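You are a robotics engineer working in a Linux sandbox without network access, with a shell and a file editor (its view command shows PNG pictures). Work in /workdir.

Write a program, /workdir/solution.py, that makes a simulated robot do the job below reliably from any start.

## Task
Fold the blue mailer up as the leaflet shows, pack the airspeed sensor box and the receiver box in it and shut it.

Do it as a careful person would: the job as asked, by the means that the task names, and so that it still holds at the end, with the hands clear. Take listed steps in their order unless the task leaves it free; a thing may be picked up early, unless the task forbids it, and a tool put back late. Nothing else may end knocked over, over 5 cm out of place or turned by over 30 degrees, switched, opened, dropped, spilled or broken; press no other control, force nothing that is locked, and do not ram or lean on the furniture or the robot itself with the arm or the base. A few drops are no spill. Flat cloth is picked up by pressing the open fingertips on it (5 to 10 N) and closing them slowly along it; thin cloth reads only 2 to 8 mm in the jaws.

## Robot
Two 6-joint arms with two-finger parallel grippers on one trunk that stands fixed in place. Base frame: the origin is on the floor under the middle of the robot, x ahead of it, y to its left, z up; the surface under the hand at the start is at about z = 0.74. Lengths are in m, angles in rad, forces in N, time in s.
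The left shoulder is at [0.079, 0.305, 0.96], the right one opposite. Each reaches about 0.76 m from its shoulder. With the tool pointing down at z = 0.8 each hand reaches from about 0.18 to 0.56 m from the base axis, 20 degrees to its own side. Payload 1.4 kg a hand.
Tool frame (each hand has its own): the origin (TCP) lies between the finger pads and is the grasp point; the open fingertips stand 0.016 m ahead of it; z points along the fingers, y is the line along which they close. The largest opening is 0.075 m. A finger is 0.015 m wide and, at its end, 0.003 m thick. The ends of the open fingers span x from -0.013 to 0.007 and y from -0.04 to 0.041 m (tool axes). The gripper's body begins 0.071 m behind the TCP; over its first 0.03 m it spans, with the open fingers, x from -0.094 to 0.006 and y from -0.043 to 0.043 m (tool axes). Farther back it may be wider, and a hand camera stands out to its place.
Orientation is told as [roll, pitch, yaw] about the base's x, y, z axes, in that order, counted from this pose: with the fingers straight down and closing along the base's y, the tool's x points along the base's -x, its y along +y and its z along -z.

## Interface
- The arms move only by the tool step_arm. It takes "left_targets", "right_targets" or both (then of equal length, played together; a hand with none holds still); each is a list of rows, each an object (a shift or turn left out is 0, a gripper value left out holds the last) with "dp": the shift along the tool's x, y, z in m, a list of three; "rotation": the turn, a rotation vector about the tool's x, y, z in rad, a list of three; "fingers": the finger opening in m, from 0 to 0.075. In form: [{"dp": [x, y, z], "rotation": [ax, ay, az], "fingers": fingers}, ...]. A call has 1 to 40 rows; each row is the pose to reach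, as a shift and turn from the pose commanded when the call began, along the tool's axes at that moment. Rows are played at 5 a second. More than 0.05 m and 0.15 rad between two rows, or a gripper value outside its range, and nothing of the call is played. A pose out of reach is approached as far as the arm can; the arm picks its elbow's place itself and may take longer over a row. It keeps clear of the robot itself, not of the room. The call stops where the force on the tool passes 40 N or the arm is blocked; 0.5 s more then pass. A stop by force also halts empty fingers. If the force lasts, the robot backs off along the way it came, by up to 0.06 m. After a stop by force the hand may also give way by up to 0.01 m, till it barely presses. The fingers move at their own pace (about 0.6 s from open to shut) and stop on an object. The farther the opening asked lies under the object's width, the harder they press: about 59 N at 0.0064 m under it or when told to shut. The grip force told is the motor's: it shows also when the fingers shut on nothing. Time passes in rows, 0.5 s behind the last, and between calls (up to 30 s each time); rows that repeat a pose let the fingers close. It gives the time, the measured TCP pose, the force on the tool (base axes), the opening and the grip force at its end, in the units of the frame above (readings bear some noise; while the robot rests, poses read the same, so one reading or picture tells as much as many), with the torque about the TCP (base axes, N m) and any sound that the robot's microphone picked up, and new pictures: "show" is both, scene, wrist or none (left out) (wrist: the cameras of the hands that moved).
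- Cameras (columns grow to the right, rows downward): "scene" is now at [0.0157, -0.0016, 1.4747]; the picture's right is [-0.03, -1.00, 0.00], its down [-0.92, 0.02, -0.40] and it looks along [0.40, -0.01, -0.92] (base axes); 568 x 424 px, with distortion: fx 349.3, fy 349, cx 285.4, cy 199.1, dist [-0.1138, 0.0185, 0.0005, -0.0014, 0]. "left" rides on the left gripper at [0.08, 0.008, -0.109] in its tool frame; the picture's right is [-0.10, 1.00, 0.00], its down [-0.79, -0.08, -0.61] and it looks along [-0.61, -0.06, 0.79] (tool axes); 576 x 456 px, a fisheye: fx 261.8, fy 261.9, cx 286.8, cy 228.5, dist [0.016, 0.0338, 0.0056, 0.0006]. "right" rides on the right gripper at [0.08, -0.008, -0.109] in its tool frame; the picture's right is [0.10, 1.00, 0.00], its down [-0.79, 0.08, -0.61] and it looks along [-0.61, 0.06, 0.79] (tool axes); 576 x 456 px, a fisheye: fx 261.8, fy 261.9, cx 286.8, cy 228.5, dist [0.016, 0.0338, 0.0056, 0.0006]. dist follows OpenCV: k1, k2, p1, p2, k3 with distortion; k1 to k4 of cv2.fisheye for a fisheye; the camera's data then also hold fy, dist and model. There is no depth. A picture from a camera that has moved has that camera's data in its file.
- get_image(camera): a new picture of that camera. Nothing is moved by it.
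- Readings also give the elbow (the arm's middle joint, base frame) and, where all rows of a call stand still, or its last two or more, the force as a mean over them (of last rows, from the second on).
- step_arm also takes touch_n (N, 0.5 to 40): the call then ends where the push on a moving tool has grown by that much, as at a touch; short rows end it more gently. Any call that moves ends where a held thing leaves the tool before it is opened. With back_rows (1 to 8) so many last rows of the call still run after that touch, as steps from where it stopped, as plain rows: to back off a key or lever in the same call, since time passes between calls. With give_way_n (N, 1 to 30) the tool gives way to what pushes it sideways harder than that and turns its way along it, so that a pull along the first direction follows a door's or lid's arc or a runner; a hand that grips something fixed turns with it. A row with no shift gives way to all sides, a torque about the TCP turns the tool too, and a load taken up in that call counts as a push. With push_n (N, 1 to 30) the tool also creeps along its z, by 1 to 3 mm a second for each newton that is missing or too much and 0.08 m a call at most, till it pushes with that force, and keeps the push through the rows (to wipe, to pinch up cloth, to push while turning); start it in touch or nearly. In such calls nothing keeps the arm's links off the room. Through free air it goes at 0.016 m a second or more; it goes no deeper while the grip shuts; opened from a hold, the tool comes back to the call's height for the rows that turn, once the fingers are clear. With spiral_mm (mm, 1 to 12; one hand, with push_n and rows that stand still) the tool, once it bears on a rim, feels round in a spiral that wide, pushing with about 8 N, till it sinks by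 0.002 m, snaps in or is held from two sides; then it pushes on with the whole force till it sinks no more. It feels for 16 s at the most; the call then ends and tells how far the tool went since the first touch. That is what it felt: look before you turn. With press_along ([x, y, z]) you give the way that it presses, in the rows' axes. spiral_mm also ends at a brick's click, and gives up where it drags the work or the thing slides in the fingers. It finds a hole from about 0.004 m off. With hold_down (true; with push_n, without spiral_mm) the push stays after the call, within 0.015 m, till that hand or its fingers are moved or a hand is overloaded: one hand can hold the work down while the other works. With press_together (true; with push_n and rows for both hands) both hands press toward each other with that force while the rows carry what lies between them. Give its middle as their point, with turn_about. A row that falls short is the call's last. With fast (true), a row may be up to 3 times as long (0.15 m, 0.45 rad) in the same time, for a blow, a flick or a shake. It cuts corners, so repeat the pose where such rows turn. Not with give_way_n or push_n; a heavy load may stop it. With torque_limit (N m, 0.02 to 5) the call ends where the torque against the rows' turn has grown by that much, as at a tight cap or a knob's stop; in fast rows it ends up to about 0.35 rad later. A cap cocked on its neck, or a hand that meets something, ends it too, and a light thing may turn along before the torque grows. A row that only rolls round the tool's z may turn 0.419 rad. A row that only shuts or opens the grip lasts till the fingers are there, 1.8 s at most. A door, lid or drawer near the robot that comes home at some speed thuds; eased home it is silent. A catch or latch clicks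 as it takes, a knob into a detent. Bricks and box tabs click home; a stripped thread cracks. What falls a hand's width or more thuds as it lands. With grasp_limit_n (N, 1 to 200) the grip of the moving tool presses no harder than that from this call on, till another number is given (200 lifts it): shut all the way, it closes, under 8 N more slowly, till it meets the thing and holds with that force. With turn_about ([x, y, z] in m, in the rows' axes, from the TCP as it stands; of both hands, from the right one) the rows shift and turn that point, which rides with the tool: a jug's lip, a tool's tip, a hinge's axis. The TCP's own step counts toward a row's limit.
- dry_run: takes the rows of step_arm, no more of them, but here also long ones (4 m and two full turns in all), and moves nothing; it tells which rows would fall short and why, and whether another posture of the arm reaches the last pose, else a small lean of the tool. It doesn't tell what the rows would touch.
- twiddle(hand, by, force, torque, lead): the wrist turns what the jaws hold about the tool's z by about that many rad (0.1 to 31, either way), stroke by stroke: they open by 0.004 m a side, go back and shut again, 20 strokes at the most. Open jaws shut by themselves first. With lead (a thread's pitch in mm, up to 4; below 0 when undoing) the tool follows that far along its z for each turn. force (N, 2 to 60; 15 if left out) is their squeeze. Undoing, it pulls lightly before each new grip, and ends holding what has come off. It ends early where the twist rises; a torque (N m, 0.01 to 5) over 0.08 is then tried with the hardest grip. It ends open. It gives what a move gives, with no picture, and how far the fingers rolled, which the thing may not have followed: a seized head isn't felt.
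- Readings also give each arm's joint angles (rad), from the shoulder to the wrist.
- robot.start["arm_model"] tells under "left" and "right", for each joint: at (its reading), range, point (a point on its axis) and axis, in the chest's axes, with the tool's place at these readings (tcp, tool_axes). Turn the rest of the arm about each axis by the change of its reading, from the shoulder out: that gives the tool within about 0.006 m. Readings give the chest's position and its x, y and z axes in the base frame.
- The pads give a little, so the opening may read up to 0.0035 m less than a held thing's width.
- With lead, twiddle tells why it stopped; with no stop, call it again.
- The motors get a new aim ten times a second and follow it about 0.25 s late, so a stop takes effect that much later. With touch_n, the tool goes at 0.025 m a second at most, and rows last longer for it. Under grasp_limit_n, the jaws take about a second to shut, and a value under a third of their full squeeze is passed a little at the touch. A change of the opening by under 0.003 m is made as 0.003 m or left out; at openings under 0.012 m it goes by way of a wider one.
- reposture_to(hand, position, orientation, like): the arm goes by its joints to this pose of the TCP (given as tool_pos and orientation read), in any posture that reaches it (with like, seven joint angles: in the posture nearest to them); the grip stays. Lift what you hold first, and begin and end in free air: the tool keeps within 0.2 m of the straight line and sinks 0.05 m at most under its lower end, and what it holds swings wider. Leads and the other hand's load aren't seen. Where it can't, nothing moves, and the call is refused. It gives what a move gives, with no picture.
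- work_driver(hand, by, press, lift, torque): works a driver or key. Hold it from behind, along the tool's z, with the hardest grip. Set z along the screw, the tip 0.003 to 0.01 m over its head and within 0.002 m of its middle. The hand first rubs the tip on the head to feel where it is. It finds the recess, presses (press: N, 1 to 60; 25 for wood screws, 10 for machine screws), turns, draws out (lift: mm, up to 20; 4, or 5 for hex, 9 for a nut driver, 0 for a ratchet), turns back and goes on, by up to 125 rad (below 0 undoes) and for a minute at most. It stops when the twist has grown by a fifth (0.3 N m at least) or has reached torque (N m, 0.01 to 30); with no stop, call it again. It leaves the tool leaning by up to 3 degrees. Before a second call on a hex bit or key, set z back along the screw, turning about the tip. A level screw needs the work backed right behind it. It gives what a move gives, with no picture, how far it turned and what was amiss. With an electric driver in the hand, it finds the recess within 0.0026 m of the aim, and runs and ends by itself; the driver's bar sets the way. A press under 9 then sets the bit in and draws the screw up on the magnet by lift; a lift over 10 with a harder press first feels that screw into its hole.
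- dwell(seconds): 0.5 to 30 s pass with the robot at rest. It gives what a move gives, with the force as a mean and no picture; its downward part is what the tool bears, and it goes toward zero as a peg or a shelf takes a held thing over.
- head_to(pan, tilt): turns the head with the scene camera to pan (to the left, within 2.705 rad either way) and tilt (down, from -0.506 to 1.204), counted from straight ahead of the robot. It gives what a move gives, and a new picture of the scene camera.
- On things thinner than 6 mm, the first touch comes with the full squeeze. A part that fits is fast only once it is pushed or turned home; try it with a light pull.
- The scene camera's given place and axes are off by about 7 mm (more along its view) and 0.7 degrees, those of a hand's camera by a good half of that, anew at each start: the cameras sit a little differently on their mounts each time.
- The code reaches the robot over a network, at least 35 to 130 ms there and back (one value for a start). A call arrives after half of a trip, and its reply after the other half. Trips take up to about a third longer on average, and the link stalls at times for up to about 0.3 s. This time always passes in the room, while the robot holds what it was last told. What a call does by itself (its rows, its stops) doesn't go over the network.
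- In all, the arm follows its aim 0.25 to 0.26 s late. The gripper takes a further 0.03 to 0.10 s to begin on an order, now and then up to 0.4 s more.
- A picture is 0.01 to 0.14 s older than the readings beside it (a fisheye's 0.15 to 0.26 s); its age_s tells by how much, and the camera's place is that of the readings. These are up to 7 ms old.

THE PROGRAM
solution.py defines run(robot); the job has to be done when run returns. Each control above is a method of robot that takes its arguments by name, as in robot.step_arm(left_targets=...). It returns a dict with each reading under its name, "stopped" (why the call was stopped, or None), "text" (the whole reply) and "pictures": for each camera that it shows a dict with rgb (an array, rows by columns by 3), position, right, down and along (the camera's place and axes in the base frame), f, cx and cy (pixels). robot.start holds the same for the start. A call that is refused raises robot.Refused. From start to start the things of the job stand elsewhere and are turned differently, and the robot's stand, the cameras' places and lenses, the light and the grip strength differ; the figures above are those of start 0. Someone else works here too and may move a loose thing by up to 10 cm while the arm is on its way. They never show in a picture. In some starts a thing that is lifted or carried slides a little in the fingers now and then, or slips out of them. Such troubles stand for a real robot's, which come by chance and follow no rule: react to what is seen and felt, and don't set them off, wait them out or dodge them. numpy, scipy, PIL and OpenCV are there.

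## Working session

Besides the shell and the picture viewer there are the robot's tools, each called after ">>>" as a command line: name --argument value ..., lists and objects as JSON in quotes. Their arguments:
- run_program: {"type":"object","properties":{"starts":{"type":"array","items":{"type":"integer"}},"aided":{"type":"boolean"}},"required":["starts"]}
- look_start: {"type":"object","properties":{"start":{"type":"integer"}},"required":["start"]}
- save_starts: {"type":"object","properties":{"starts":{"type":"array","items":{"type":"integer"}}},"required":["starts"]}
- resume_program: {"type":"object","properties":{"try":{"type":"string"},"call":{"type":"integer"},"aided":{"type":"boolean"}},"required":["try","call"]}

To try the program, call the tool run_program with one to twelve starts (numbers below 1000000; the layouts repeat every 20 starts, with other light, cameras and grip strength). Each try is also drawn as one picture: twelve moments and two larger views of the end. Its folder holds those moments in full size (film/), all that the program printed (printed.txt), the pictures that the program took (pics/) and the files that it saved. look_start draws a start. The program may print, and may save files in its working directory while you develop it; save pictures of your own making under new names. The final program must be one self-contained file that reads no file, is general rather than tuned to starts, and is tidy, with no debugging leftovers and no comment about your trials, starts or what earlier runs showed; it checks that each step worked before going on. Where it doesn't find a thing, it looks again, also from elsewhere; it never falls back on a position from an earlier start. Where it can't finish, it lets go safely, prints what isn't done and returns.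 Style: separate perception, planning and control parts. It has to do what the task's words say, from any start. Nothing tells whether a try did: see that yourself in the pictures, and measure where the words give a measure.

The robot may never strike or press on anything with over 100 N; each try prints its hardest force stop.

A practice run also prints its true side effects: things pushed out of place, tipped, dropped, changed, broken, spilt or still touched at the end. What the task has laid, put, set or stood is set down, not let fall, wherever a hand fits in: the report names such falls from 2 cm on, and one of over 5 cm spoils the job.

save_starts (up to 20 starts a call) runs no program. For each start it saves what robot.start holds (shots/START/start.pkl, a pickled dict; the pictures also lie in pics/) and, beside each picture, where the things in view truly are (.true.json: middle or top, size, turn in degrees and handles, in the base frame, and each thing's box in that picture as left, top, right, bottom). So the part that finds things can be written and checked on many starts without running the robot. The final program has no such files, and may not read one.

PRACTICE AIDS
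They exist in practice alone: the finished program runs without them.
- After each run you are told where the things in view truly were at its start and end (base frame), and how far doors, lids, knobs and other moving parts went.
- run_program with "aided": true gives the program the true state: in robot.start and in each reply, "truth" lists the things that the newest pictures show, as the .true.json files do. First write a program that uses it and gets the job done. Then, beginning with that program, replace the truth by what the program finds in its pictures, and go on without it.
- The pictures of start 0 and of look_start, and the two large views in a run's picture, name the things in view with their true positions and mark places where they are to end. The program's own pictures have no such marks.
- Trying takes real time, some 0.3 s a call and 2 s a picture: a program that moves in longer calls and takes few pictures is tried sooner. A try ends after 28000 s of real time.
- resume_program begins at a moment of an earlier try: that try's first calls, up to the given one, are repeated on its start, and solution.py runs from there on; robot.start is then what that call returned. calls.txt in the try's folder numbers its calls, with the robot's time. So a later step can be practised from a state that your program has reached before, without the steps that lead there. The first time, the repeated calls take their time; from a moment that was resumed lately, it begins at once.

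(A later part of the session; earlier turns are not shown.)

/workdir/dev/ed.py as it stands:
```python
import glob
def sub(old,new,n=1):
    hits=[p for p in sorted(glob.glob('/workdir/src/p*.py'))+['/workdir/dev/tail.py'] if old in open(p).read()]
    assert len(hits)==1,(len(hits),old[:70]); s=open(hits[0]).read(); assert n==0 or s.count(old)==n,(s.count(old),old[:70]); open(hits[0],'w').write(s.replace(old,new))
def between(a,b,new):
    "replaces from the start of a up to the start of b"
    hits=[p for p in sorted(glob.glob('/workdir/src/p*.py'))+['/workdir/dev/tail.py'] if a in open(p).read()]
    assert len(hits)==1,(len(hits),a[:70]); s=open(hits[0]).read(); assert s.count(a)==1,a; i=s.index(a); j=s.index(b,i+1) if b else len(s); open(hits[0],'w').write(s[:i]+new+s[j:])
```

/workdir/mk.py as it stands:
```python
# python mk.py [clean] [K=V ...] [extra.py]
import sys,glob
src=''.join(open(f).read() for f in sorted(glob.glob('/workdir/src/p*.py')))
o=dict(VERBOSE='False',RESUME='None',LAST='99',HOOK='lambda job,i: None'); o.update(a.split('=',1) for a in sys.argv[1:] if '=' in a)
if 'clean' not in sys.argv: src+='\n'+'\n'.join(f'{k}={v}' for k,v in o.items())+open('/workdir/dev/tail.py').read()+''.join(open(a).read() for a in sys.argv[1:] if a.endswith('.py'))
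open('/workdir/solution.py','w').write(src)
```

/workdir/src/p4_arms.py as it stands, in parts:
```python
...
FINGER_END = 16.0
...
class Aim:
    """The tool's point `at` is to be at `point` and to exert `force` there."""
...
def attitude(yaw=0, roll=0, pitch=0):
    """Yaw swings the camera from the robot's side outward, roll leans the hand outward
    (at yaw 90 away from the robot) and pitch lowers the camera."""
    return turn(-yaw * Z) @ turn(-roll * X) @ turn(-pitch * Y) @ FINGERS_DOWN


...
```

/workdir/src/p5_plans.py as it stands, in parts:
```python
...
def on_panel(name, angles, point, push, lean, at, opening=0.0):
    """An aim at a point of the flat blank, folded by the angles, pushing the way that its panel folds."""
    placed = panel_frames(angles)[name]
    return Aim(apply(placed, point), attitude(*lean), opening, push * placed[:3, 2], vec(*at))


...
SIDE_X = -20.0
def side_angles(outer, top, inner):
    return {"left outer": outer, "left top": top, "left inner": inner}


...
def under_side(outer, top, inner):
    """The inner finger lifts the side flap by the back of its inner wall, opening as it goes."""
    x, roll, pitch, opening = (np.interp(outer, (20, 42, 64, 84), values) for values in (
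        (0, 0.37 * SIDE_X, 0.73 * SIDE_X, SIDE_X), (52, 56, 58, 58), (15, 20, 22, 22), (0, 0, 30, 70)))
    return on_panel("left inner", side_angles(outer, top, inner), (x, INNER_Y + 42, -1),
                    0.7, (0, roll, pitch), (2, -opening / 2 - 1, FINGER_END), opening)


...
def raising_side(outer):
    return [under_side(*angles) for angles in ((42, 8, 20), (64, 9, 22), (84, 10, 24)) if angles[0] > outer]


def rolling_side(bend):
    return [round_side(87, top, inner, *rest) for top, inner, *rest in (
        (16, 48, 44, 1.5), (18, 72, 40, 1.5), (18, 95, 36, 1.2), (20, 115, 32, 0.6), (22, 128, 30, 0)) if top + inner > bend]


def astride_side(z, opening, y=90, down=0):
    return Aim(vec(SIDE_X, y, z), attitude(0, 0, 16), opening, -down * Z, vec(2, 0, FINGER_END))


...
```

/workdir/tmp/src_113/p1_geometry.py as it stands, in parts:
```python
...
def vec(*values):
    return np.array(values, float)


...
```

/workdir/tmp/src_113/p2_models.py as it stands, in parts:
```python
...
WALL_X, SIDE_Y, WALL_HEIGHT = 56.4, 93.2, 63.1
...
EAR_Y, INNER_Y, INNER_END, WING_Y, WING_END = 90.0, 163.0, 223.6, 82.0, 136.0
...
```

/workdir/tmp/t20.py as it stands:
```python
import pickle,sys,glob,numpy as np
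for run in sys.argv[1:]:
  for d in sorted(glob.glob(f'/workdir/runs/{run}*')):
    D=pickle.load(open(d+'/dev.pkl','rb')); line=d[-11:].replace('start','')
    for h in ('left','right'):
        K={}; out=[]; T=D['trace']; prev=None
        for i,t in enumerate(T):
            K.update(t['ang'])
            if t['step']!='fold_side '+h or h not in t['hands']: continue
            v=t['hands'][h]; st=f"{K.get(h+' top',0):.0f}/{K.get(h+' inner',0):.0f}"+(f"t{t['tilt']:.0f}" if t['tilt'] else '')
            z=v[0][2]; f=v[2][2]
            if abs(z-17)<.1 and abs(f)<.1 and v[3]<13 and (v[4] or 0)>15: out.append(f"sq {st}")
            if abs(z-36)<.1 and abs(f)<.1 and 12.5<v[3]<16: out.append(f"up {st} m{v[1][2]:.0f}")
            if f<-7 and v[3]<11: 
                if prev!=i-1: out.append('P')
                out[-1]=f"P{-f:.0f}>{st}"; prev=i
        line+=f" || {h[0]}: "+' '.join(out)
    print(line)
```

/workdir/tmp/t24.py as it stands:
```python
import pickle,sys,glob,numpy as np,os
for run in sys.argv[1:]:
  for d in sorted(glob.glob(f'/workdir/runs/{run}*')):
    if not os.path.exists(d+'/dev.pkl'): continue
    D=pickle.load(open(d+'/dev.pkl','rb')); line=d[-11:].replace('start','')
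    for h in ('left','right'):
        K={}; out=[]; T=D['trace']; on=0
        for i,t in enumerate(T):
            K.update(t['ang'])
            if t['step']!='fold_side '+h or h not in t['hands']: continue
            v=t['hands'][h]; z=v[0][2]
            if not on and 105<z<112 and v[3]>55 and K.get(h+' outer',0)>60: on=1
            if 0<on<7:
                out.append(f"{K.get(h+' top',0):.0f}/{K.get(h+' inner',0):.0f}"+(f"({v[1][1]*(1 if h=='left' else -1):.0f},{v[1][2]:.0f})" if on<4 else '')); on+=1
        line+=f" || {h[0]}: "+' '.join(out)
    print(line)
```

```bash
cd /workdir; python tmp/t24.py 119; python tmp/t20.py 119; python dev/tr.py 119_start72 252 270 | cut -c1-200; grep -n "pull" src/p5_plans.py
```

```text
119_72 || l: 10/30(-0,4) 14/36(-3,5) 31/44(-4,6) 51/50 75/51 88/58 || r: 11/17(1,-3) 30/26(0,-1) 53/26(-4,4) 78/25 99/28 99/47
119_72 || l: sq 70/110t1 up 70/105t5 m-3 P14>80/101 || r: sq 73/107 up 80/100 m-1 P8>80/100
-- fold_side left
252 t588 l[411 143 53] m[-2 -0 -2] f[0 -0 1] w0 |   lI=26 lP=8 lO=16
253 t590 l[391 34 109] m[1 -0 4] f[0 -1 -0] w71 |   lI=30 lP=10 lO=79
254 t592 l[391 12 93] m[0 -3 5] f[0 -2 -0] w61 |   lP=14 lI=36 lO=91 lBE=97
255 t593 l[391 6 75] m[0 -4 6] f[0 -2 -1] w55 |   lP=31 lI=44 lFE=101 lBE=99
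256 t594 l[391 7 58] m[0 -5 4] f[0 -2 -2] w46 |   lP=51 lI=50 lFE=102
257 t596 l[391 15 44] m[1 -5 6] f[0 -1 -2] w36 |   lP=75 lFE=99 lBE=96
258 t597 l[391 23 36] m[1 -4 6] f[0 -1 -2] F[1 -1 -4] w25 |   lFE=94 lP=88 lI=58 lBE=94
259 t600 l[391 35 17] m[2 -3 1] f[0 0 -3] w28 |   lFE=90 lI=67 lO=89 lP=92 lBE=90
260 t602 r[416 -89 25] m[0 1 -1] w0 l[391 41 17] m[1 -4 -3] f[0 0 -3] F[-0 1 -1] w40 | (412 -40 -0.4)  lI=61 rFE=96
261 t604 l[391 41 17] m[1 1 -0] w9 g35 | (412 -46 0.2) tilt1 lI=110 lP=70
262 t606 l[391 43 36] m[0 1 -3] w14 | (410 -42 -0.4) tilt5 lI=105 rFE=94 rO=2
263 t609 l[391 43 36] m[-1 3 -3] w9 g55 |  tilt5 lO=90 lI=112 lP=68 rFE=89 rO=1
264 t610 l[391 43 36] m[-1 3 -3] w9 g9 |  tilt5 
265 t612 l[391 43 36] m[-7 6 -12] f[0 0 -8] F[0 -0 -4] w9 g6 | (404 -39 -0.0) tilt6 lI=110 lP=71
266 t613 l[391 43 24] m[-10 6 -9] f[0 0 -11] F[1 -0 -9] w9 g7 |   lI=107 lP=73
267 t614 l[391 43 14] m[-10 5 -7] f[0 0 -14] F[1 -0 -12] w9 g7 |   lI=101 lP=80 B=86 F=87
268 t616 l[391 43 9] m[-4 3 0] w9 g7 | (408 -42 -0.5)  
269 t618 l[391 43 9] m[-2 1 -1] w30 |   
270 t619 l[391 43 95] m[-0 -0 -1] w30 |   
266:def round_side(outer, top, inner, height, pull=0.0):
269:    A pull along the inner wall makes the crease on top yield before the inner wall's own.
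275:    force = vec(0, -1, -1 - (inner > 80)) + pull * panel_frames(angles)["left inner"][:3, 1]
```

```bash
cd /workdir; cat > tmp/e1.py <<'E'
import sys; sys.path.insert(0,'/workdir/dev')
from ed import *
between('def under_side(','def raising_side(','''def under_side(outer, top, inner):
    """The inner finger lifts the side flap by the back of its inner wall, opening as it goes."""
    x, lever, roll, pitch, opening = (np.interp(outer, (20, 42, 64, 84), values) for values in (
        (0, 0.37 * SIDE_X, 0.73 * SIDE_X, SIDE_X), (42, 41, 36, 31), (52, 56, 58, 58), (15, 20, 22, 22), (0, 0, 30, 70)))
    return on_panel("left inner", side_angles(outer, top, inner), (x, INNER_Y + lever, -1),
                    0.7, (0, roll, pitch), (2, -opening / 2 - 1, FINGER_END), opening)


def round_side(outer, top, inner, height, lever=42):
    """The inner finger rolls the inner wall over while the outer one backs the outer wall."""
    angles = side_angles(outer, top, inner)
    finger = on_panel("left inner", angles, (SIDE_X, INNER_Y + lever, -0.5), 0, (), Z)
    _, out, up = on_panel("left outer", angles, (0, SIDE_Y + height, 0), 0, (), Z).point - finger.point
    opening = np.hypot(out, up)
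    return Aim(finger.point, attitude(0, np.degrees(np.arctan2(-up, out)), 19), opening,
               vec(0, -1, -1 - (inner > 80)), vec(2, -opening / 2, FINGER_END))


''')
between('def rolling_side(','def astride_side(','''def rolling_side(bend):
    """The finger first slides towards the inner wall's end, so that the crease on top yields before that wall's own."""
    return [round_side(87, top, inner, *rest) for top, inner, *rest in (
        (16, 48, 44, 40), (18, 72, 40, 47), (18, 95, 36, 52), (20, 115, 32, 49), (22, 128, 30, 42)) if top + inner > bend]


''')
E
python tmp/e1.py; python mk.py LAST=2 "RESUME=('118_start72',239)"
```

```text
(no output)
```

>>> resume_program --try "118_start72" --call 239 --aided true

```text
start 72: the program ran to its end; ended at 721 s after 87 calls; force stops 0; side effects: none; picture: runs/120_start72/film.png
truly, at the start (base frame, m): blue mailer middle [0.314, -0.046, 0.741], turned -128.0 degrees; airspeed sensor box middle [0.536, 0.044, 0.749], turned 97.0 degrees; blue mailer inside top [0.317, -0.048, 0.743], turned -128.0 degrees; receiver box middle [0.479, -0.325, 0.749], turned -4.0 degrees; leading edge strip middle [0.367, 0.375, 0.765], turned 0.0 degrees; spruce stringer middle [0.367, 0.422, 0.758], turned 0.0 degrees; carbon tube middle [0.367, 0.462, 0.759], turned 0.0 degrees; strip holder middle [0.367, 0.38, 0.75], turned -90.0 degrees; trailing edge strip middle [0.367, 0.312, 0.76], turned 0.0 degrees; battery pack middle [0.357, -0.465, 0.75], turned -86.0 degrees; clamp bar middle [0.337, -0.615, 0.746], turned -90.0 degrees; autopilot middle [0.462, -0.465, 0.748], turned -180.0 degrees; blue mailer left front ear middle [0.316, 0.098, 0.741], turned to -0.0 degrees (shut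 90.0, open 0.0); peg strip middle [0.337, -0.765, 0.749], turned -90.0 degrees; blue mailer left inner wall middle [0.433, 0.108, 0.741], turned to 0.0 degrees (shut 90.0, open 0.0); blue mailer left wall top middle [0.412, 0.081, 0.741], turned to 0.0 degrees (shut 90.0, open 0.0)
truly, at the end (base frame, m): blue mailer middle [0.403, -0.048, 0.741], turned -89.0 degrees; airspeed sensor box middle [0.534, 0.185, 0.749], turned -180.0 degrees; blue mailer inside top [0.407, -0.048, 0.743], turned -89.0 degrees; receiver box middle [0.502, -0.324, 0.749], turned 1.0 degrees; blue mailer right wall top middle [0.405, -0.138, 0.805], turned to 80.2 degrees (shut 90.0, open 0.0); blue mailer left wall top middle [0.402, 0.043, 0.805], turned to 79.7 degrees (shut 90.0, open 0.0); blue mailer right lid wing middle [0.465, -0.152, 0.86], turned to 0.1 degrees (shut 90.0, open 0.0); blue mailer left lid wing middle [0.461, 0.059, 0.86], turned to 1.6 degrees (shut 90.0, open 0.0); blue mailer right outer wall middle [0.405, -0.141, 0.773], turned to 89.6 degrees (shut 90.0, open 0.0); blue mailer right inner wall middle [0.405, -0.134, 0.775], turned to 99.0 degrees (shut 90.0, open 0.0); blue mailer left outer wall middle [0.402, 0.046, 0.773], turned to 89.6 degrees (shut 90.0, open 0.0); blue mailer left inner wall middle [0.402, 0.039, 0.775], turned to 99.5 degrees (shut 90.0, open 0.0); blue mailer front wall middle [0.346, -0.049, 0.773], turned to 89.3 degrees (shut 90.0, open 0.0); blue mailer lid middle [0.463, -0.047, 0.859], turned to -1.4 degrees (shut 90.0, open 0.0); blue mailer tuck flap middle [0.467, -0.046, 0.942], turned to 0.2 degrees (shut 90.0, open 0.0); trailing edge strip middle [0.367, 0.312, 0.76], turned 0.0 degrees
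truly, parts that move: blue mailer left front ear turns from 90 (shut) to 0 (open) degrees: -0 at the start, -0 to 101.5 on the way, 89.5 at the end; blue mailer left inner wall turns from 90 (shut) to 0 (open) degrees: 0 at the start, 0 to 112.2 on the way, 99.5 at the end; blue mailer left wall top turns from 90 (shut) to 0 (open) degrees: 0 at the start, 0 to 92.3 on the way, 79.7 at the end; blue mailer right front ear turns from 90 (shut) to 0 (open) degrees: 98.5 at the start, 89.5 to 98.5 on the way, 89.5 at the end; blue mailer right lid wing turns from 90 (shut) to 0 (open) degrees: 0.1 at the start, 0.1 to 0.1 on the way, 0.1 at the end; blue mailer left lid wing turns from 90 (shut) to 0 (open) degrees: 1.6 at the start, 1.6 to 1.6 on the way, 1.6 at the end; blue mailer right wall top turns from 90 (shut) to 0 (open) degrees: -0.2 at the start, -0.2 to 99.1 on the way, 80.2 at the end; blue mailer right inner wall turns from 90 (shut) to 0 (open) degrees: 0.2 at the start, 0.2 to 106.9 on the way, 99 at the end
  look 288  TRUE rFE=90 EST rFE=97
fold_side left @239 (408 -48 0) B=87 F=88 lO=90
fold_side right @288 (405 -48 1) rO=90
```

```bash
cd /workdir; python tmp/t24.py 120; python tmp/t20.py 120; python dev/tr.py 120_start72 252 270 | cut -c1-200;  python dev/tr.py 120_start72 290 304 | cut -c1-200
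```

```text
120_72 || l:  || r: 
120_72 || l: sq 70/110 up 71/104t5 m-2 P23>71/109 up 70/109 m-1 P17>80/100 || r: sq 73/107 up 80/100 m-2 P8>80/100
-- fold_side left
252 t588 l[411 143 53] m[-2 -0 -3] f[0 -0 1] w0 |   lI=25 lP=9 lO=15
253 t590 l[391 40 99] m[0 -1 5] f[0 -1 -0] w71 |   lP=11 lI=29 lO=79
254 t591 l[391 14 92] m[0 2 0] f[0 -1 -1] w59 |   lP=16 lI=36 lO=91 lBE=97
255 t593 l[391 1 75] m[1 -1 3] f[0 -1 -1] w59 |   lP=41 lI=38 lFE=102 lBE=99
256 t595 l[391 -2 55] m[1 -4 2] f[0 -1 -2] w53 |   lP=68 lFE=99 lBE=97
257 t596 l[391 10 39] m[1 -5 5] f[0 -1 -2] w39 |   lP=86 lFE=96 lI=41 lBE=93
258 t598 l[391 23 36] m[2 -4 3] f[0 -1 -2] w26 g2 |   lFE=91 lP=90 lI=58 lO=89 lBE=90
259 t600 l[391 35 17] m[1 -3 2] f[0 0 -3] w26 |   lFE=90 lI=68 lP=92
260 t602 r[416 -89 25] m[0 0 -2] w0 l[391 41 17] m[1 -5 -1] f[0 0 -3] w41 | (413 -42 -0.2)  lI=61
261 t605 l[391 41 17] m[0 -1 0] w9 g35 | (413 -47 -0.0)  lI=110 lP=70 rFE=96
262 t607 l[391 43 36] m[-1 -0 -2] w14 | (409 -42 -0.3) tilt5 lI=104 rFE=95 rO=2
263 t614 l[391 43 36] m[-1 1 -2] w9 g28 | (409 -43 -0.3) tilt4 lI=112 lP=68 rFE=90 rO=0
264 t615 l[391 43 36] m[-1 1 -2] w9 g30 |  tilt4 
265 t617 l[391 43 36] m[-7 4 -11] f[0 0 -8] F[0 0 -5] w9 g29 | (404 -41 0.2) tilt5 lO=90 lI=110 lP=70 rO=2
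266 t618 l[391 43 25] m[-9 4 -9] f[0 0 -11] F[1 -0 -9] w9 g30 |   
267 t619 l[391 43 17] m[-9 4 -1] f[0 0 -14] w9 g29 |   
268 t621 l[391 43 15] m[-9 5 -1] f[0 0 -17] w9 g30 |   
269 t622 l[391 43 15] m[-10 4 -0] f[0 0 -20] w9 g30 |   
270 t624 l[391 43 14] m[-10 4 -1] f[0 0 -23] w9 g29 |   
-- fold_side right
291 t658 l[413 -2 25] m[1 1 1] w0 |   
292 t662 l[413 -2 5] m[-6 4 -5] f[0 0 -22] w0 |   B=88
294 t665 r[401 -282 30] m[-2 0 -1] w50 |   
296 t668 r[401 -270 0] m[-2 4 1] f[-0 10 -4] w51 g4 |   
297 t672 r[401 -286 81] m[1 2 -1] w50 |   rI=10 rP=4
299 t674 l[413 -2 5] m[-3 2 -2] f[0 0 -13] w0 |   
300 t676 r[408 -285 8] m[-1 -1 -1] w0 |   
301 t679 r[407 -237 53] m[-0 2 -3] f[-0 0 1] w0 |   rI=18 rP=11 rO=18
302 t681 r[386 -134 99] m[-1 -0 -0] f[-0 1 -0] w70 |   rO=86
303 t682 r[385 -108 92] m[0 -2 -3] f[-0 1 -1] w59 |   rP=32 rI=26 rFE=93 rO=90
304 t684 r[385 -95 75] m[2 -0 1] f[-0 1 -1] w59 |   rP=57
```

```bash
cd /workdir
cat src/p1_geometry.py; sed -n 90,175p src/p2_models.py
```

```text
"""Folds a blue mailer, packs two small boxes in it and shuts it.

Lengths are in mm, angles in degrees and forces in N, unless stated otherwise.
The table frame is the base frame raised to the table top. The mailer frame lies under
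the middle of the mailer's floor, with x towards the lid. Motions are planned for the
left hand and the left half of the mailer, and mirrored for the right.
"""
import re
from collections import Counter
from contextlib import suppress
from copy import copy
from dataclasses import dataclass, field, replace
from functools import cached_property

import cv2
import numpy as np
from numpy.linalg import inv, norm
from scipy.ndimage import map_coordinates
from scipy.optimize import least_squares
from scipy.spatial.transform import Rotation

HANDS = ("left", "right")
OTHER = {"left": "right", "right": "left"}
SIGN = {"left": 1, "right": -1}
TABLE_HEIGHT = 740.0


class Trouble(Exception):
    """Something did not go as planned."""


# ----------------------------------------------------------------------------------------
# Geometry
# ----------------------------------------------------------------------------------------

X, Y, Z = np.eye(3)
FINGERS_DOWN = np.diag([-1.0, 1.0, -1.0])


def vec(*values):
    return np.array(values, float)


def cos_sin(angle):
    return np.cos(np.radians(angle)), np.sin(np.radians(angle))


def turn(vector):
    """Rotation matrix of a rotation vector."""
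    return cv2.Rodrigues(np.radians(np.asarray(vector, float)))[0]


def turn_vector(matrix):
    return np.degrees(Rotation.from_matrix(matrix).as_rotvec())


def nearest_turn(matrix):
    u, _, vt = np.linalg.svd(np.asarray(matrix, float))
    return u @ vt


def frame(rotation=np.eye(3), origin=(0, 0, 0)):
    result = np.eye(4)
    result[:3, :3], result[:3, 3] = rotation, origin
    return result


def flat_frame(x, y, yaw):
    return frame(turn(yaw * Z), (x, y, 0))


def hinge_frame(point, axis, angle):
    rotation = turn(angle * axis)
    return frame(rotation, point - rotation @ point)


def apply(transform, points):
    return np.asarray(points, float) @ transform[:3, :3].T + transform[:3, 3]


def twist(point, axis):
    """Spatial velocity of a turn by one degree about a line."""
    return np.radians(np.r_[axis, np.cross(point, axis)])


def slide(direction):
    """Spatial velocity of a shift by one mm."""
    return np.r_[0, 0, 0, direction]


def rectangle(x0, x1, y0, y1):
    return [(x0, y0), (x1, y0), (x1, y1), (x0, y1)]


def mirrored(half):
    """Whole outline from its left half."""
    return half + [(x, -y) for x, y in half[::-1]]

                               for t in np.arange(0, 1, 1 / (1 + int(norm(b - a) / 25)))])
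                     for panel in PANELS.values()]

    def panel_at(self, points):
        cell = np.clip(2 * (points[..., :2] - self.CORNER), 0, np.array(self.map.shape) - 1).astype(int)
        return self.map[cell[..., 0], cell[..., 1]]

    def first_met(self, frames, eye, points):
        """How far along the ray to each point (1 is at the point) a panel is met, and which one."""
        origins = (eye - frames[:, None, :3, 3]) @ frames[:, :3, :3]
        rays = (points - eye) @ frames[:, :3, :3]
        along = (CARD / 2 - origins[..., 2]) / (rays[..., 2] + 1e-9)
        hit = (along > 0) & (self.panel_at(origins + along[..., None] * rays) == np.arange(len(frames))[:, None])
        along = np.where(hit, along, np.inf)
        return along.min(0), along.argmin(0)


BLANK = Blank()


@dataclass(frozen=True)
class Mailer:
    """Where the mailer is (x, y, yaw) and how far each crease is folded."""
    place: np.ndarray
    angles: dict = field(default_factory=dict)
    lift: np.ndarray = field(default_factory=lambda: np.zeros(3))   # height, roll and pitch of its floor

    @property
    def pose(self):
        return flat_frame(*self.place)

    @cached_property
    def frames(self):
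        return panel_frames(self.angles, self.pose @ frame(turn([*self.lift[1:], 0]), self.lift[0] * Z))

    def __getitem__(self, crease):
        return self.angles.get(crease, 0.0)

    def folded(self, angles):
        return replace(self, angles={**self.angles, **angles})

    def edges(self):
        """Points along the panels' edges, the way out of the panel at each and the panel's normal."""
        placed = np.array(list(self.frames.values()))[BLANK.owners]
        points, outward = (np.einsum("nij,nj->ni", placed[:, :3, :3], each) for each in (BLANK.points, BLANK.normals))
        return points + placed[:, :3, 3], outward, placed[:, :3, 2]

    def faces(self):
        return [apply(placed, rim) for placed, rim in zip(self.frames.values(), BLANK.rims)]


@dataclass
class Item:
    """A box to be packed; its place is x, y and the yaw of its long side."""
    name: str
    colour: str
    size: np.ndarray
    place: np.ndarray = None
    packed: bool = False

    def __str__(self):
        return self.name

    def corners(self, place, margin=0.0):
        x, y = self.size[:2] / 2 + margin
        return apply(flat_frame(*place), block(-x, x, -y, y, 0, self.size[2]))


def block(x0, x1, y0, y1, z0, z1):
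    return np.array([(x, y, z) for x in (x0, x1) for y in (y0, y1) for z in (z0, z1)], float)


CAMERA_BODY = block(55, 105, -25, 25, -145, -95)


def hand_parts(opening):
    """Convex pieces of a hand, in its tool frame."""
    parts = [block(-94, 6, -43, 43, -101, -71), block(-77, -11, -33, 33, -270, -101)]
    for sign in (1, -1):
        sections = [[(x, sign * (opening / 2 + y), z) for x in (x0, x1) for y in (0, thickness)]
                    for z, x0, x1, thickness in ((16, -8, 3, 2.5), (-12, -29, 4, 6), (-42, -55, 6, 17),
                                                 (-58, -99, 7, 23), (-72, -99, 8, 23))]
        parts += [np.array(a + b, float) for a, b in zip(sections, sections[1:])]
    return parts
```

```bash
cd /workdir; cat src/p3_vision.py
```

```text
# ----------------------------------------------------------------------------------------
# Perception
# ----------------------------------------------------------------------------------------

JOINT_PLAY = vec(0.1, 0.12, 0.15, 0.3, 0.3, 0.3)      # scatter of the true joints from view to view
ERROR_SPREAD = vec(0.7, 0.7, 0.7, 3.5, 3.5, 3.5, 3, 3, 3, 0.4, 0.4, 0.4)
MOUNT_SPREAD = vec(3, 3, 3, 0.4, 0.4, 0.4)
TIP_MARK = vec(5.5, 1.5, 12.5)                        # the corner of a fingertip that the camera sees
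TABLE_COLOUR = vec(97, 74.5, 50.5)                    # what the cameras are balanced to


class View:
    """One picture of a hand camera, with the arms as they stood."""

    def __init__(self, arms, hand, picture):
        self.arm, self.picture = arms[hand], picture
        self.joints, self.opening, self.play = self.arm.joints, self.arm.opening, np.zeros(6)
        axes = nearest_turn(np.transpose([picture["right"], picture["down"], picture["along"]]))
        self.on_tool = inv(self.arm.reading) @ frame(axes, 1000 * np.array(picture["position"]) - TABLE_HEIGHT * Z)
        self.stance = [(arm, arm.joints, arm.opening) for arm in arms.arm.values()]
        self.develop()
        self.locate()
        self.mask_robot()

    def develop(self):
        """Splits the picture into measures of colour, free of the camera's cast."""
        self.rgb = cv2.GaussianBlur(np.float32(self.picture["rgb"] * self.arm.gains), (0, 0), 0.7)
        red, green, blue = np.moveaxis(self.rgb, 2, 0)
        self.contrast = blue - red
        self.blueness = (blue - red) / (blue + red + 10)
        self.yellowness = (green - blue) / (green + blue + 10)
        self.redness = (red - green) / (red + green + 10)
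        self.brightness = (red + green + blue) / 3

    def locate(self):
        """Places the camera by the arm's calibration."""
        arm = self.arm
        tool, points, axes = arm.chain.forward(self.joints + self.play)
        tips = TIP_MARK * [1, 0, 1]
        self.camera = tool @ hinge_frame(tips, arm.errors[9:], 1) @ self.on_tool @ frame(turn(arm.mount[3:]), arm.mount[:3])
        self.camera[2, 3] += arm.sag
        self.eye = self.camera[:3, 3]
        self.joint_twists = np.array([twist(point, axis) for point, axis in zip(points, axes)])
        zeroed, points, axes = arm.chain.forward(ZEROED_JOINTS)
        drifts = [slide(np.radians(np.cross(axis, zeroed[:3, 3] - point))) for point, axis in zip(points, axes)]
        self.error_twists = np.vstack([self.joint_twists - drifts, [slide(axis) for axis in (X, Y, Z)],
                                       [twist(apply(tool, tips), axis) for axis in tool[:3, :3].T]])

    def project(self, points):
        x, y, z = np.moveaxis((points - self.eye) @ self.camera[:3, :3], -1, 0)
        radius = np.hypot(x, y) + 1e-9
        angle = np.minimum(np.arctan2(radius, z), 1.7)
        lens = self.picture
        scale = angle * np.polyval([*lens["dist"][3::-1], 1], angle ** 2) / radius
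        return np.stack([lens["f"] * x * scale + lens["cx"], lens["fy"] * y * scale + lens["cy"]], -1)

    def mask_robot(self):
        """Marks the pixels that show neither the robot nor the lens's dark rim."""
        usable = np.zeros(self.brightness.shape, np.uint8)
        cv2.circle(usable, (int(self.picture["cx"]), int(self.picture["cy"])), 295, 1, -1)
        for arm, joints, opening in self.stance:
            tool = arm.chain.forward(joints)[0]
            if tool[2, 3] > 100 and norm(tool[:3, 3] - self.eye) > 400:    # behind all that is looked at
                continue
            parts = hand_parts(opening) + ([] if arm is self.arm else [CAMERA_BODY])
            for part in parts:
                cloud = np.vstack([part] + [(part + np.roll(part, k, 0)) / 2 for k in range(1, 5)])
                cloud = apply(tool, cloud)
                cloud = cloud[(cloud - self.eye) @ self.camera[:3, 2] > 0]
                if len(cloud) > 2:
                    cv2.fillConvexPoly(usable, cv2.convexHull(np.int32(self.project(cloud))), 0)
        self.usable = cv2.erode(usable, np.ones((7, 7), np.uint8), borderValue=0).astype(np.float32)
        self.evidence = {}

    def share(self, colour):
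        """For each pixel, from 0 to 1, whether it has that colour."""
        def ramp(values, low, high):
            return np.clip((values - low) / (high - low), 0, 1)

        if colour == "blue":
            return ramp(self.blueness, 0.1, 0.2)
        yellow = ramp(self.yellowness - 2.2 * self.redness, -0.02, 0.02) * ramp(self.yellowness, 0.12, 0.17)
        if colour == "yellow":
            return yellow
        if colour == "brown":
            return ramp(-self.blueness, 0.14, 0.22) * (1 - yellow)
        return ramp(-np.abs(self.blueness + 0.015), -0.085, -0.055) * ramp(self.brightness, 35, 60)

    def agreement(self, colour, polygons):
        """Pixels of that colour under the polygons, less the others there."""
        if colour not in self.evidence:
            self.evidence[colour] = cv2.resize((2 * self.share(colour) - 1) * self.usable, None, fx=0.5, fy=0.5,
                                               interpolation=cv2.INTER_AREA)
        cover = np.zeros(self.evidence[colour].shape, np.uint8)
        for polygon in polygons:
            cv2.fillPoly(cover, [np.int32(8 * polygon - 4)], 1, shift=4)
        return float((cover * self.evidence[colour]).sum())

    def sample(self, image, pixels):
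        return map_coordinates(image, [pixels[..., 1], pixels[..., 0]], order=1)

    def expected_edges(self, mailer):
        """The points of the panels' edges that should show, their ways across and along the edge, their
        panels, and whether more blue lies beyond them, so that only the shade changes."""
        middle, outward, normal = mailer.edges()
        inside = self.sample(self.usable, self.project(middle)) > 0.99
        middle, outward, normal, owners, cut = (each[inside] for each in (middle, outward, normal, BLANK.owners, BLANK.cut))
        distance = norm(self.eye - middle, axis=1)
        sight, pixel = (self.eye - middle) / distance[:, None], distance / self.picture["f"]
        facing = (normal * sight).sum(1)
        face = normal * np.sign(facing)[:, None]
        along = np.cross(face, outward)
        across = np.cross(along, sight)
        across /= norm(across, axis=1, keepdims=True) + 1e-9
        points = middle + CARD / 2 * np.where(cut[:, None], face, across)
        frames = np.array(list(mailer.frames.values()))
        before, _ = BLANK.first_met(frames, self.eye, points - 2 * pixel[:, None] * across)
        beyond, neighbour = BLANK.first_met(frames, self.eye, points + 3 * pixel[:, None] * across)
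        free = (before > 1 - (3 + 3 / np.abs(facing).clip(0.2)) / distance) & (np.abs(facing) > 0.12)
        free &= beyond > 1 - np.where(cut, 4, 12) / distance
        shaded = np.isfinite(beyond) & ~(cut & (CARD * (outward * sight).sum(1) > 0.8 * pixel))
        stands_out = (np.abs((frames[neighbour, :3, 2] * normal).sum(1)) < 0.87) & (beyond > 1 + 2 / distance)
        keep = free & (~shaded | stands_out)
        points = np.where((shaded & ~cut)[:, None], middle, points)
        return [each[keep] for each in (points, across, along, owners, shaded)]

    def find_edges(self, mailer, reach):
        """For each expected edge point: how many pixels beyond it the nearest real edge lies (NaN for none),
        how it moves with a twist of its panel, that panel, and whether it is a mere change of shade."""
        points, across, along, owners, shaded = self.expected_edges(mailer)
        pixels = self.project(points)
        slope = np.stack([self.project(points + 0.1 * axis) - pixels for axis in (X, Y, Z)], -1) / 0.1
        tangent = np.einsum("nij,nj->ni", slope, along)
        tangent /= norm(tangent, axis=1, keepdims=True) + 1e-9
        normal = tangent[:, ::-1] * [1, -1]
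        normal *= np.sign(np.einsum("ni,nij,nj->n", normal, slope, across))[:, None]
        steps = np.arange(-reach - 3.0, reach + 3.5)
        lines = pixels[:, None] + steps[:, None] * normal[:, None]
        contrast = np.mean([self.sample(self.contrast, lines + way * tangent[:, None]) for way in (-1.5, 0, 1.5)], 0)
        blue, usable = self.sample(self.blueness, lines), self.sample(self.usable, lines)
        fall = contrast[:, :-2] - contrast[:, 2:]
        fall = np.where(shaded[:, None], np.abs(fall), fall)
        before, here, after = fall[:, 1:-3], fall[:, 2:-2], fall[:, 3:-1]
        inner, outer = blue[:, 1:-5], np.minimum(blue[:, 4:-2], blue[:, 5:-1])
        stronger = np.maximum(contrast[:, 1:-5], contrast[:, 5:-1])
        clear = np.where(shaded[:, None], here > 0.13 * stronger + 1.5, outer < 0.55 * inner)
        found = (here >= before) & (here > after) & (inner > 0.15) & clear & (usable[:, 6:] > 0.99)
        where = np.where(found, steps[3:-3] + 0.5 * (after - before) / np.maximum(2 * here - before - after, 1e-6), np.inf)
        offsets = where[np.arange(len(where)), np.abs(where).argmin(1)] if len(where) else np.zeros(0)
        gradient = np.einsum("ni,nij->nj", normal, slope)
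        return np.where(np.isfinite(offsets), offsets, np.nan), np.hstack([np.cross(points, gradient), gradient]), owners, shaded


def climb(score, values, steps, rounds=4):
    """Pattern search for the highest score, halving the steps from round to round."""
    values, best = np.array(values, float), score(values)
    for scale in 0.5 ** np.arange(rounds):
        for _ in range(12):
            before = best
            for step in np.diag(steps) * scale:
                for trial in (values + step, values - step):
                    if (result := score(trial)) > best:
                        values, best = trial, result
                        break
            if best == before:
                break
    return values, best


def largest_patch(mask):
    count, labels, stats, _ = cv2.connectedComponentsWithStats(mask.astype(np.uint8))
    if count < 2:
        raise Trouble("nothing is to be seen where it is looked for")
    return labels == 1 + stats[1:, cv2.CC_STAT_AREA].argmax()


def mailer_agreement(views, mailer):
    faces = mailer.faces()
    points, splits = np.vstack(faces), np.cumsum([len(face) for face in faces])[:-1]
    return sum(view.agreement("blue", np.split(view.project(points), splits)) for view in views)


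def fit_edges(views, mailer, spreads, reaches, calibrate=False, lift=0.01):
    """Fits the mailer's place, the creases named in `spreads` and, if asked, the arms' calibration.

    Returns the mailer and the share of its expected edges that was seen.
    """
    creases, first = list(spreads), mailer
    arms = list(dict.fromkeys(view.arm for view in views)) if calibrate else []
    spread = np.concatenate([[50, 50, 20, 1.5 * lift, lift, lift], list(spreads.values())] + [ERROR_SPREAD for _ in arms]
                            + [JOINT_PLAY for _ in views])
    arm_start = 6 + len(creases)
    view_start = arm_start + 12 * len(arms)
    values = np.concatenate([np.zeros(arm_start)] + [arm.errors for arm in arms]
                            + [view.play for view in views])
    for reach in reaches:
        frames = mailer.frames
        middle, axes = mailer.pose[:3, 3], mailer.pose[:3, :3].T
        place_twists = np.array([slide(X), slide(Y), twist(middle, Z), slide(Z), twist(middle, axes[0]), twist(middle, axes[1])])
        rows, offsets, trust = [], [], []
        for number, view in enumerate(views):
            found, wrench, owners, shaded = view.find_edges(mailer, reach)
            jacobian = np.zeros((len(found), len(values)))
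            jacobian[:, :6] = wrench @ place_twists.T
            for column, name in enumerate(creases, 6):
                hinge = twist(apply(frames[name], PANELS[name].pivot), frames[name][:3, :3] @ PANELS[name].axis)
                jacobian[:, column] = wrench @ hinge * np.isin(owners, [PANEL_NUMBER[n] for n in carried_by(name)])
            if calibrate:
                column = arm_start + 12 * arms.index(view.arm)
                jacobian[:, column:column + 12] = -wrench @ view.error_twists.T
            jacobian[:, view_start + 6 * number:][:, :6] = -wrench @ view.joint_twists.T
            rows.append(jacobian)
            offsets.append(found)
            trust.append(np.where(shaded, 0.3, 1))
        offsets = np.concatenate(offsets)
        seen = ~np.isnan(offsets)
        jacobian, offsets, trust = np.vstack(rows)[seen], offsets[seen], np.concatenate(trust)[seen]
        scale, step = max(reach / 4, 0.7), np.zeros(len(values))
        for _ in range(5):
            weight = trust / (1 + ((offsets - jacobian @ step) / scale) ** 2) / (3 * scale) ** 2
            information = (jacobian.T * weight) @ jacobian + np.diag(spread ** -2.0)
            step = np.linalg.solve(information, (jacobian.T * weight) @ offsets - values / spread ** 2)
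        values += step
        mailer = Mailer(first.place + values[:3], {**first.angles, **{
            name: first[name] + change for name, change in zip(creases, values[6:])}}, first.lift + values[3:6])
        for arm, part in zip(arms, values[arm_start:view_start].reshape(-1, 12)):
            arm.calibrate(part)
        for view, play in zip(views, values[view_start:].reshape(-1, 6)):
            view.play = play.copy()
            view.locate()
    return mailer, (np.abs(offsets - jacobian @ step) < 1.5).sum() / max(len(seen), 1)


def fit_colours(views):
    """Balances one camera's colours on the table, which fills most of its views."""
    views[0].arm.gains *= TABLE_COLOUR / np.median(np.vstack([view.rgb[view.blueness < -0.15] for view in views]), 0)
    for view in views:
        view.develop()


def fit_mount(views):
    """Finds how one camera sits on its hand, from its open fingertips before changing backgrounds."""
    view, arm = views[0], views[0].arm
    image = np.median([each.brightness + np.abs(each.contrast) for each in views], 0)
    marks = apply(arm.chain.forward(view.joints)[0],
                  [(TIP_MARK + view.opening / 2 * Y) * [1, sign, 1] for sign in (1, -1)])
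    seen = []
    for corner in np.int32(view.project(marks)) - 30:
        patch = cv2.resize(image[corner[1]:, corner[0]:][:60, :60], None, fx=4, fy=4)
        dark = patch < (np.percentile(patch, 3) + np.median(patch[:160])) / 2
        seen.append(corner + (np.argwhere(largest_patch(dark))[:480, ::-1].mean(0) - 1.5) / 4)

    def misfit(mount):
        arm.mount = mount
        view.locate()
        return np.r_[(view.project(marks) - seen).ravel() / 0.4, mount / MOUNT_SPREAD]

    result = least_squares(misfit, np.zeros(6))
    arm.mount = result.x if result.cost < 20 else np.zeros(6)
    for each in views:
        each.locate()
    return result.cost < 20


class TableMap:
    """A grid over the table in reach, onto which views are laid."""
    STEP = 4.0
    CORNER = vec(100, -480)

    def __init__(self):
        self.cells = np.dstack(np.meshgrid(np.arange(100, 760, self.STEP), np.arange(-480, 480, self.STEP), indexing="ij"))

    def votes(self, views, colours, height, mailer=None):
        """For each cell, the share of the views that show one of the colours at that height over it.

        A view has no vote where the robot or the mailer is in the way.
        """
        points = np.dstack([self.cells, np.full(self.cells.shape[:2], height)])
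        total, count = 0, 0.02
        for view in views:
            pixels = view.project(points)
            weight = view.sample(view.usable, pixels) * ((view.eye[2] - height) / norm(view.eye - points, axis=2)) ** 2
            if mailer:
                along, _ = BLANK.first_met(np.array(list(mailer.frames.values())), view.eye, points.reshape(-1, 3))
                weight *= along.reshape(weight.shape) > 1
            total += weight * view.sample(np.minimum(sum(view.share(colour) for colour in colours), 1), pixels)
            count += weight
        return total / count

    def around(self, place, radius):
        return norm(self.cells - place[:2], axis=2) < radius

    def cover(self, outlines, margin=0):
        """The cells under the convex hulls of some point sets, and up to a margin around them."""
        mask = np.zeros(self.cells.shape[:2], np.uint8)
        for outline in outlines:
            corners = (np.asarray(outline)[:, :2] - self.CORNER) / self.STEP
            cv2.fillConvexPoly(mask, cv2.convexHull(np.int32(16 * corners[:, ::-1])), 1, shift=4)
        return self.STEP * cv2.distanceTransform(1 - mask, cv2.DIST_L2, 5) <= margin


TABLE = TableMap()


def find_blank(views):
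    """Finds the flat blank and, from its edges in all the views, calibrates both arms."""
    middle = TABLE.cells[largest_patch(TABLE.votes(views, ["blue"], CARD) > 0.6)].mean(0)
    guesses = [vec(*(middle - 55 * np.array(cos_sin(yaw))), yaw) for yaw in range(-180, 180, 15)]
    guess = max(guesses, key=lambda place: mailer_agreement(views[:6], Mailer(place)))
    place, _ = climb(lambda place: mailer_agreement(views, Mailer(place)), guess, [16, 16, 6], rounds=2)
    mailer, _ = fit_edges(views, Mailer(place), {}, (40, 30, 20, 14, 10, 6), calibrate=True)
    for view in views:
        view.mask_robot()
    return fit_edges(views, mailer, {}, (8, 5, 3, 3), calibrate=True)


def likeness(views, mailer):
    """How well the views bear the mailer out, by its edges and its colour."""
    edges = 0
    for view in views:
        offsets, _, _, shaded = view.find_edges(mailer, 3)
        edges += (np.nan_to_num(1 - (offsets / 4) ** 2) - np.where(shaded, 0.3, 0.45)).sum()
    return edges + mailer_agreement(views, mailer) / 25


def follow_mailer(views, mailer, ranges, lift):
    """Finds the mailer again near its last place, with the named creases anywhere in their ranges."""
    spreads = {name: min((high - low) / 3, 15) for name, (low, high) in ranges.items()}
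    for _ in range(3):
        angles = mailer.angles
        place, _ = climb(lambda place: mailer_agreement(views, Mailer(place, angles)), mailer.place, [24, 24, 8])
        fits = [fit_edges(views, Mailer(start, angles), spreads, (10, 6, 4), lift=lift)[0] for start in (mailer.place, place)]
        mailer = fitted = max(fits, key=lambda each: likeness(views, each))
        for name in sorted(ranges, key=PANEL_NUMBER.get):
            others = [mailer.folded({name: angle}) for angle in np.arange(*ranges[name], 4.0) if abs(angle - mailer[name]) > 5]
            mailer = max([mailer] + others, key=lambda each: likeness(views, each) + 3 * len(views) * (each is mailer))
        if mailer is fitted:
            break
    return fit_edges(views, mailer, spreads, (4, 3), lift=lift)


def search_mailer(views, mailer, ranges, lift):
    """The same for a mailer that may be far from its last place."""
    shapes = [mailer] + [mailer.folded({name: angle}) for name in ("back", "lid") if name in ranges
                         for angle in np.linspace(*ranges[name], 4)]
    guesses = [Mailer(mailer.place + (x, y, yaw), shape.angles) for shape in shapes
               for x in range(-120, 121, 40) for y in range(-120, 121, 40) for yaw in (-45, -20, 0, 20, 45)]
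    guesses.sort(key=lambda guess: -mailer_agreement(views, guess))
    return max((follow_mailer(views, guess, ranges, lift) for guess in guesses[:3]), key=lambda fit: likeness(views, fit[0]))


def has_left(views, item):
    """Whether bare table shows where a box was."""
    grid = np.dstack(np.meshgrid(*[np.linspace(-0.4, 0.4, 9) * size for size in item.size[:2]], item.size[2])).reshape(-1, 3)
    points, box, table = apply(flat_frame(*item.place), grid), 0, 0
    for view in views:
        pixels = view.project(points)
        box += view.sample(view.share(item.colour) * view.usable, pixels).sum()
        table += view.sample(view.share("brown") * view.usable, pixels).sum()
    return table > 10 + 0.15 * box


def find_item(views, item, area=True, mailer=None, least=0.5):
    """The place of a box on the table whose middle is in an area."""
    votes = TABLE.votes(views, [item.colour], item.size[2], mailer).astype(np.float32)
    grid = np.dstack(np.meshgrid(*[TABLE.STEP * np.arange(-16, 17)] * 2, indexing="ij"))
    matches = []
    for yaw in range(0, 180, 10):
        local = grid @ turn(yaw * Z)[:2, :2]
        beyond = np.dstack([local, -local]) - np.tile(item.size[:2], 2) / 2
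        outside = beyond.max(2)
        bands = [(beyond.argmax(2) == side) & (outside > 6) & (outside < 20) for side in range(4)]
        top, *sides = (cv2.filter2D(votes, -1, np.float32(area / area.sum())) for area in [outside < 0] + bands)
        match = (top - (np.mean(sides, 0) + np.max(sides, 0)) / 2) * area
        matches.append((match.max(), *TABLE.cells.reshape(-1, 2)[match.argmax()], yaw))
    quality, *guess = max(matches)
    if quality < least:
        raise Trouble(f"the {item.name} is not to be seen")

    def agreement(place):
        corners = item.corners(place)
        return sum(view.agreement(item.colour, [cv2.convexHull(np.float32(view.project(corners)))]) for view in views)

    return climb(agreement, guess, [4, 4, 6])[0]


def find_packed(views, item, mailer):
    """The place of what shows of a box in the mailer, or None."""
    inside = TABLE.cover([apply(mailer.pose, block(5 - WALL_X, WALL_X - 5, 12 - SIDE_Y, SIDE_Y - 12, 0, 0))])
    seen = inside & (TABLE.votes(views, [item.colour], CARD + item.size[2], mailer) > 0.5)
    if mailer["front"] < 60 or seen.sum() * TABLE.STEP ** 2 < 0.35 * item.size[0] * item.size[1]:
        return None
    return np.r_[TABLE.cells[seen].mean(0), mailer.place[2]]


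def find_clear_table(views, mailer, items):
    """The cells of the table that bear nothing, or just the mailer or a box."""
    bare = TABLE.votes(views, ["brown", "blue"], 0) > 0.5
    bare |= TABLE.cover(mailer.faces(), 6) | TABLE.cover([item.corners(item.place) for item in items], 22)
    return largest_patch(cv2.morphologyEx(bare.astype(np.uint8), cv2.MORPH_OPEN, np.ones((9, 9), np.uint8)))
```

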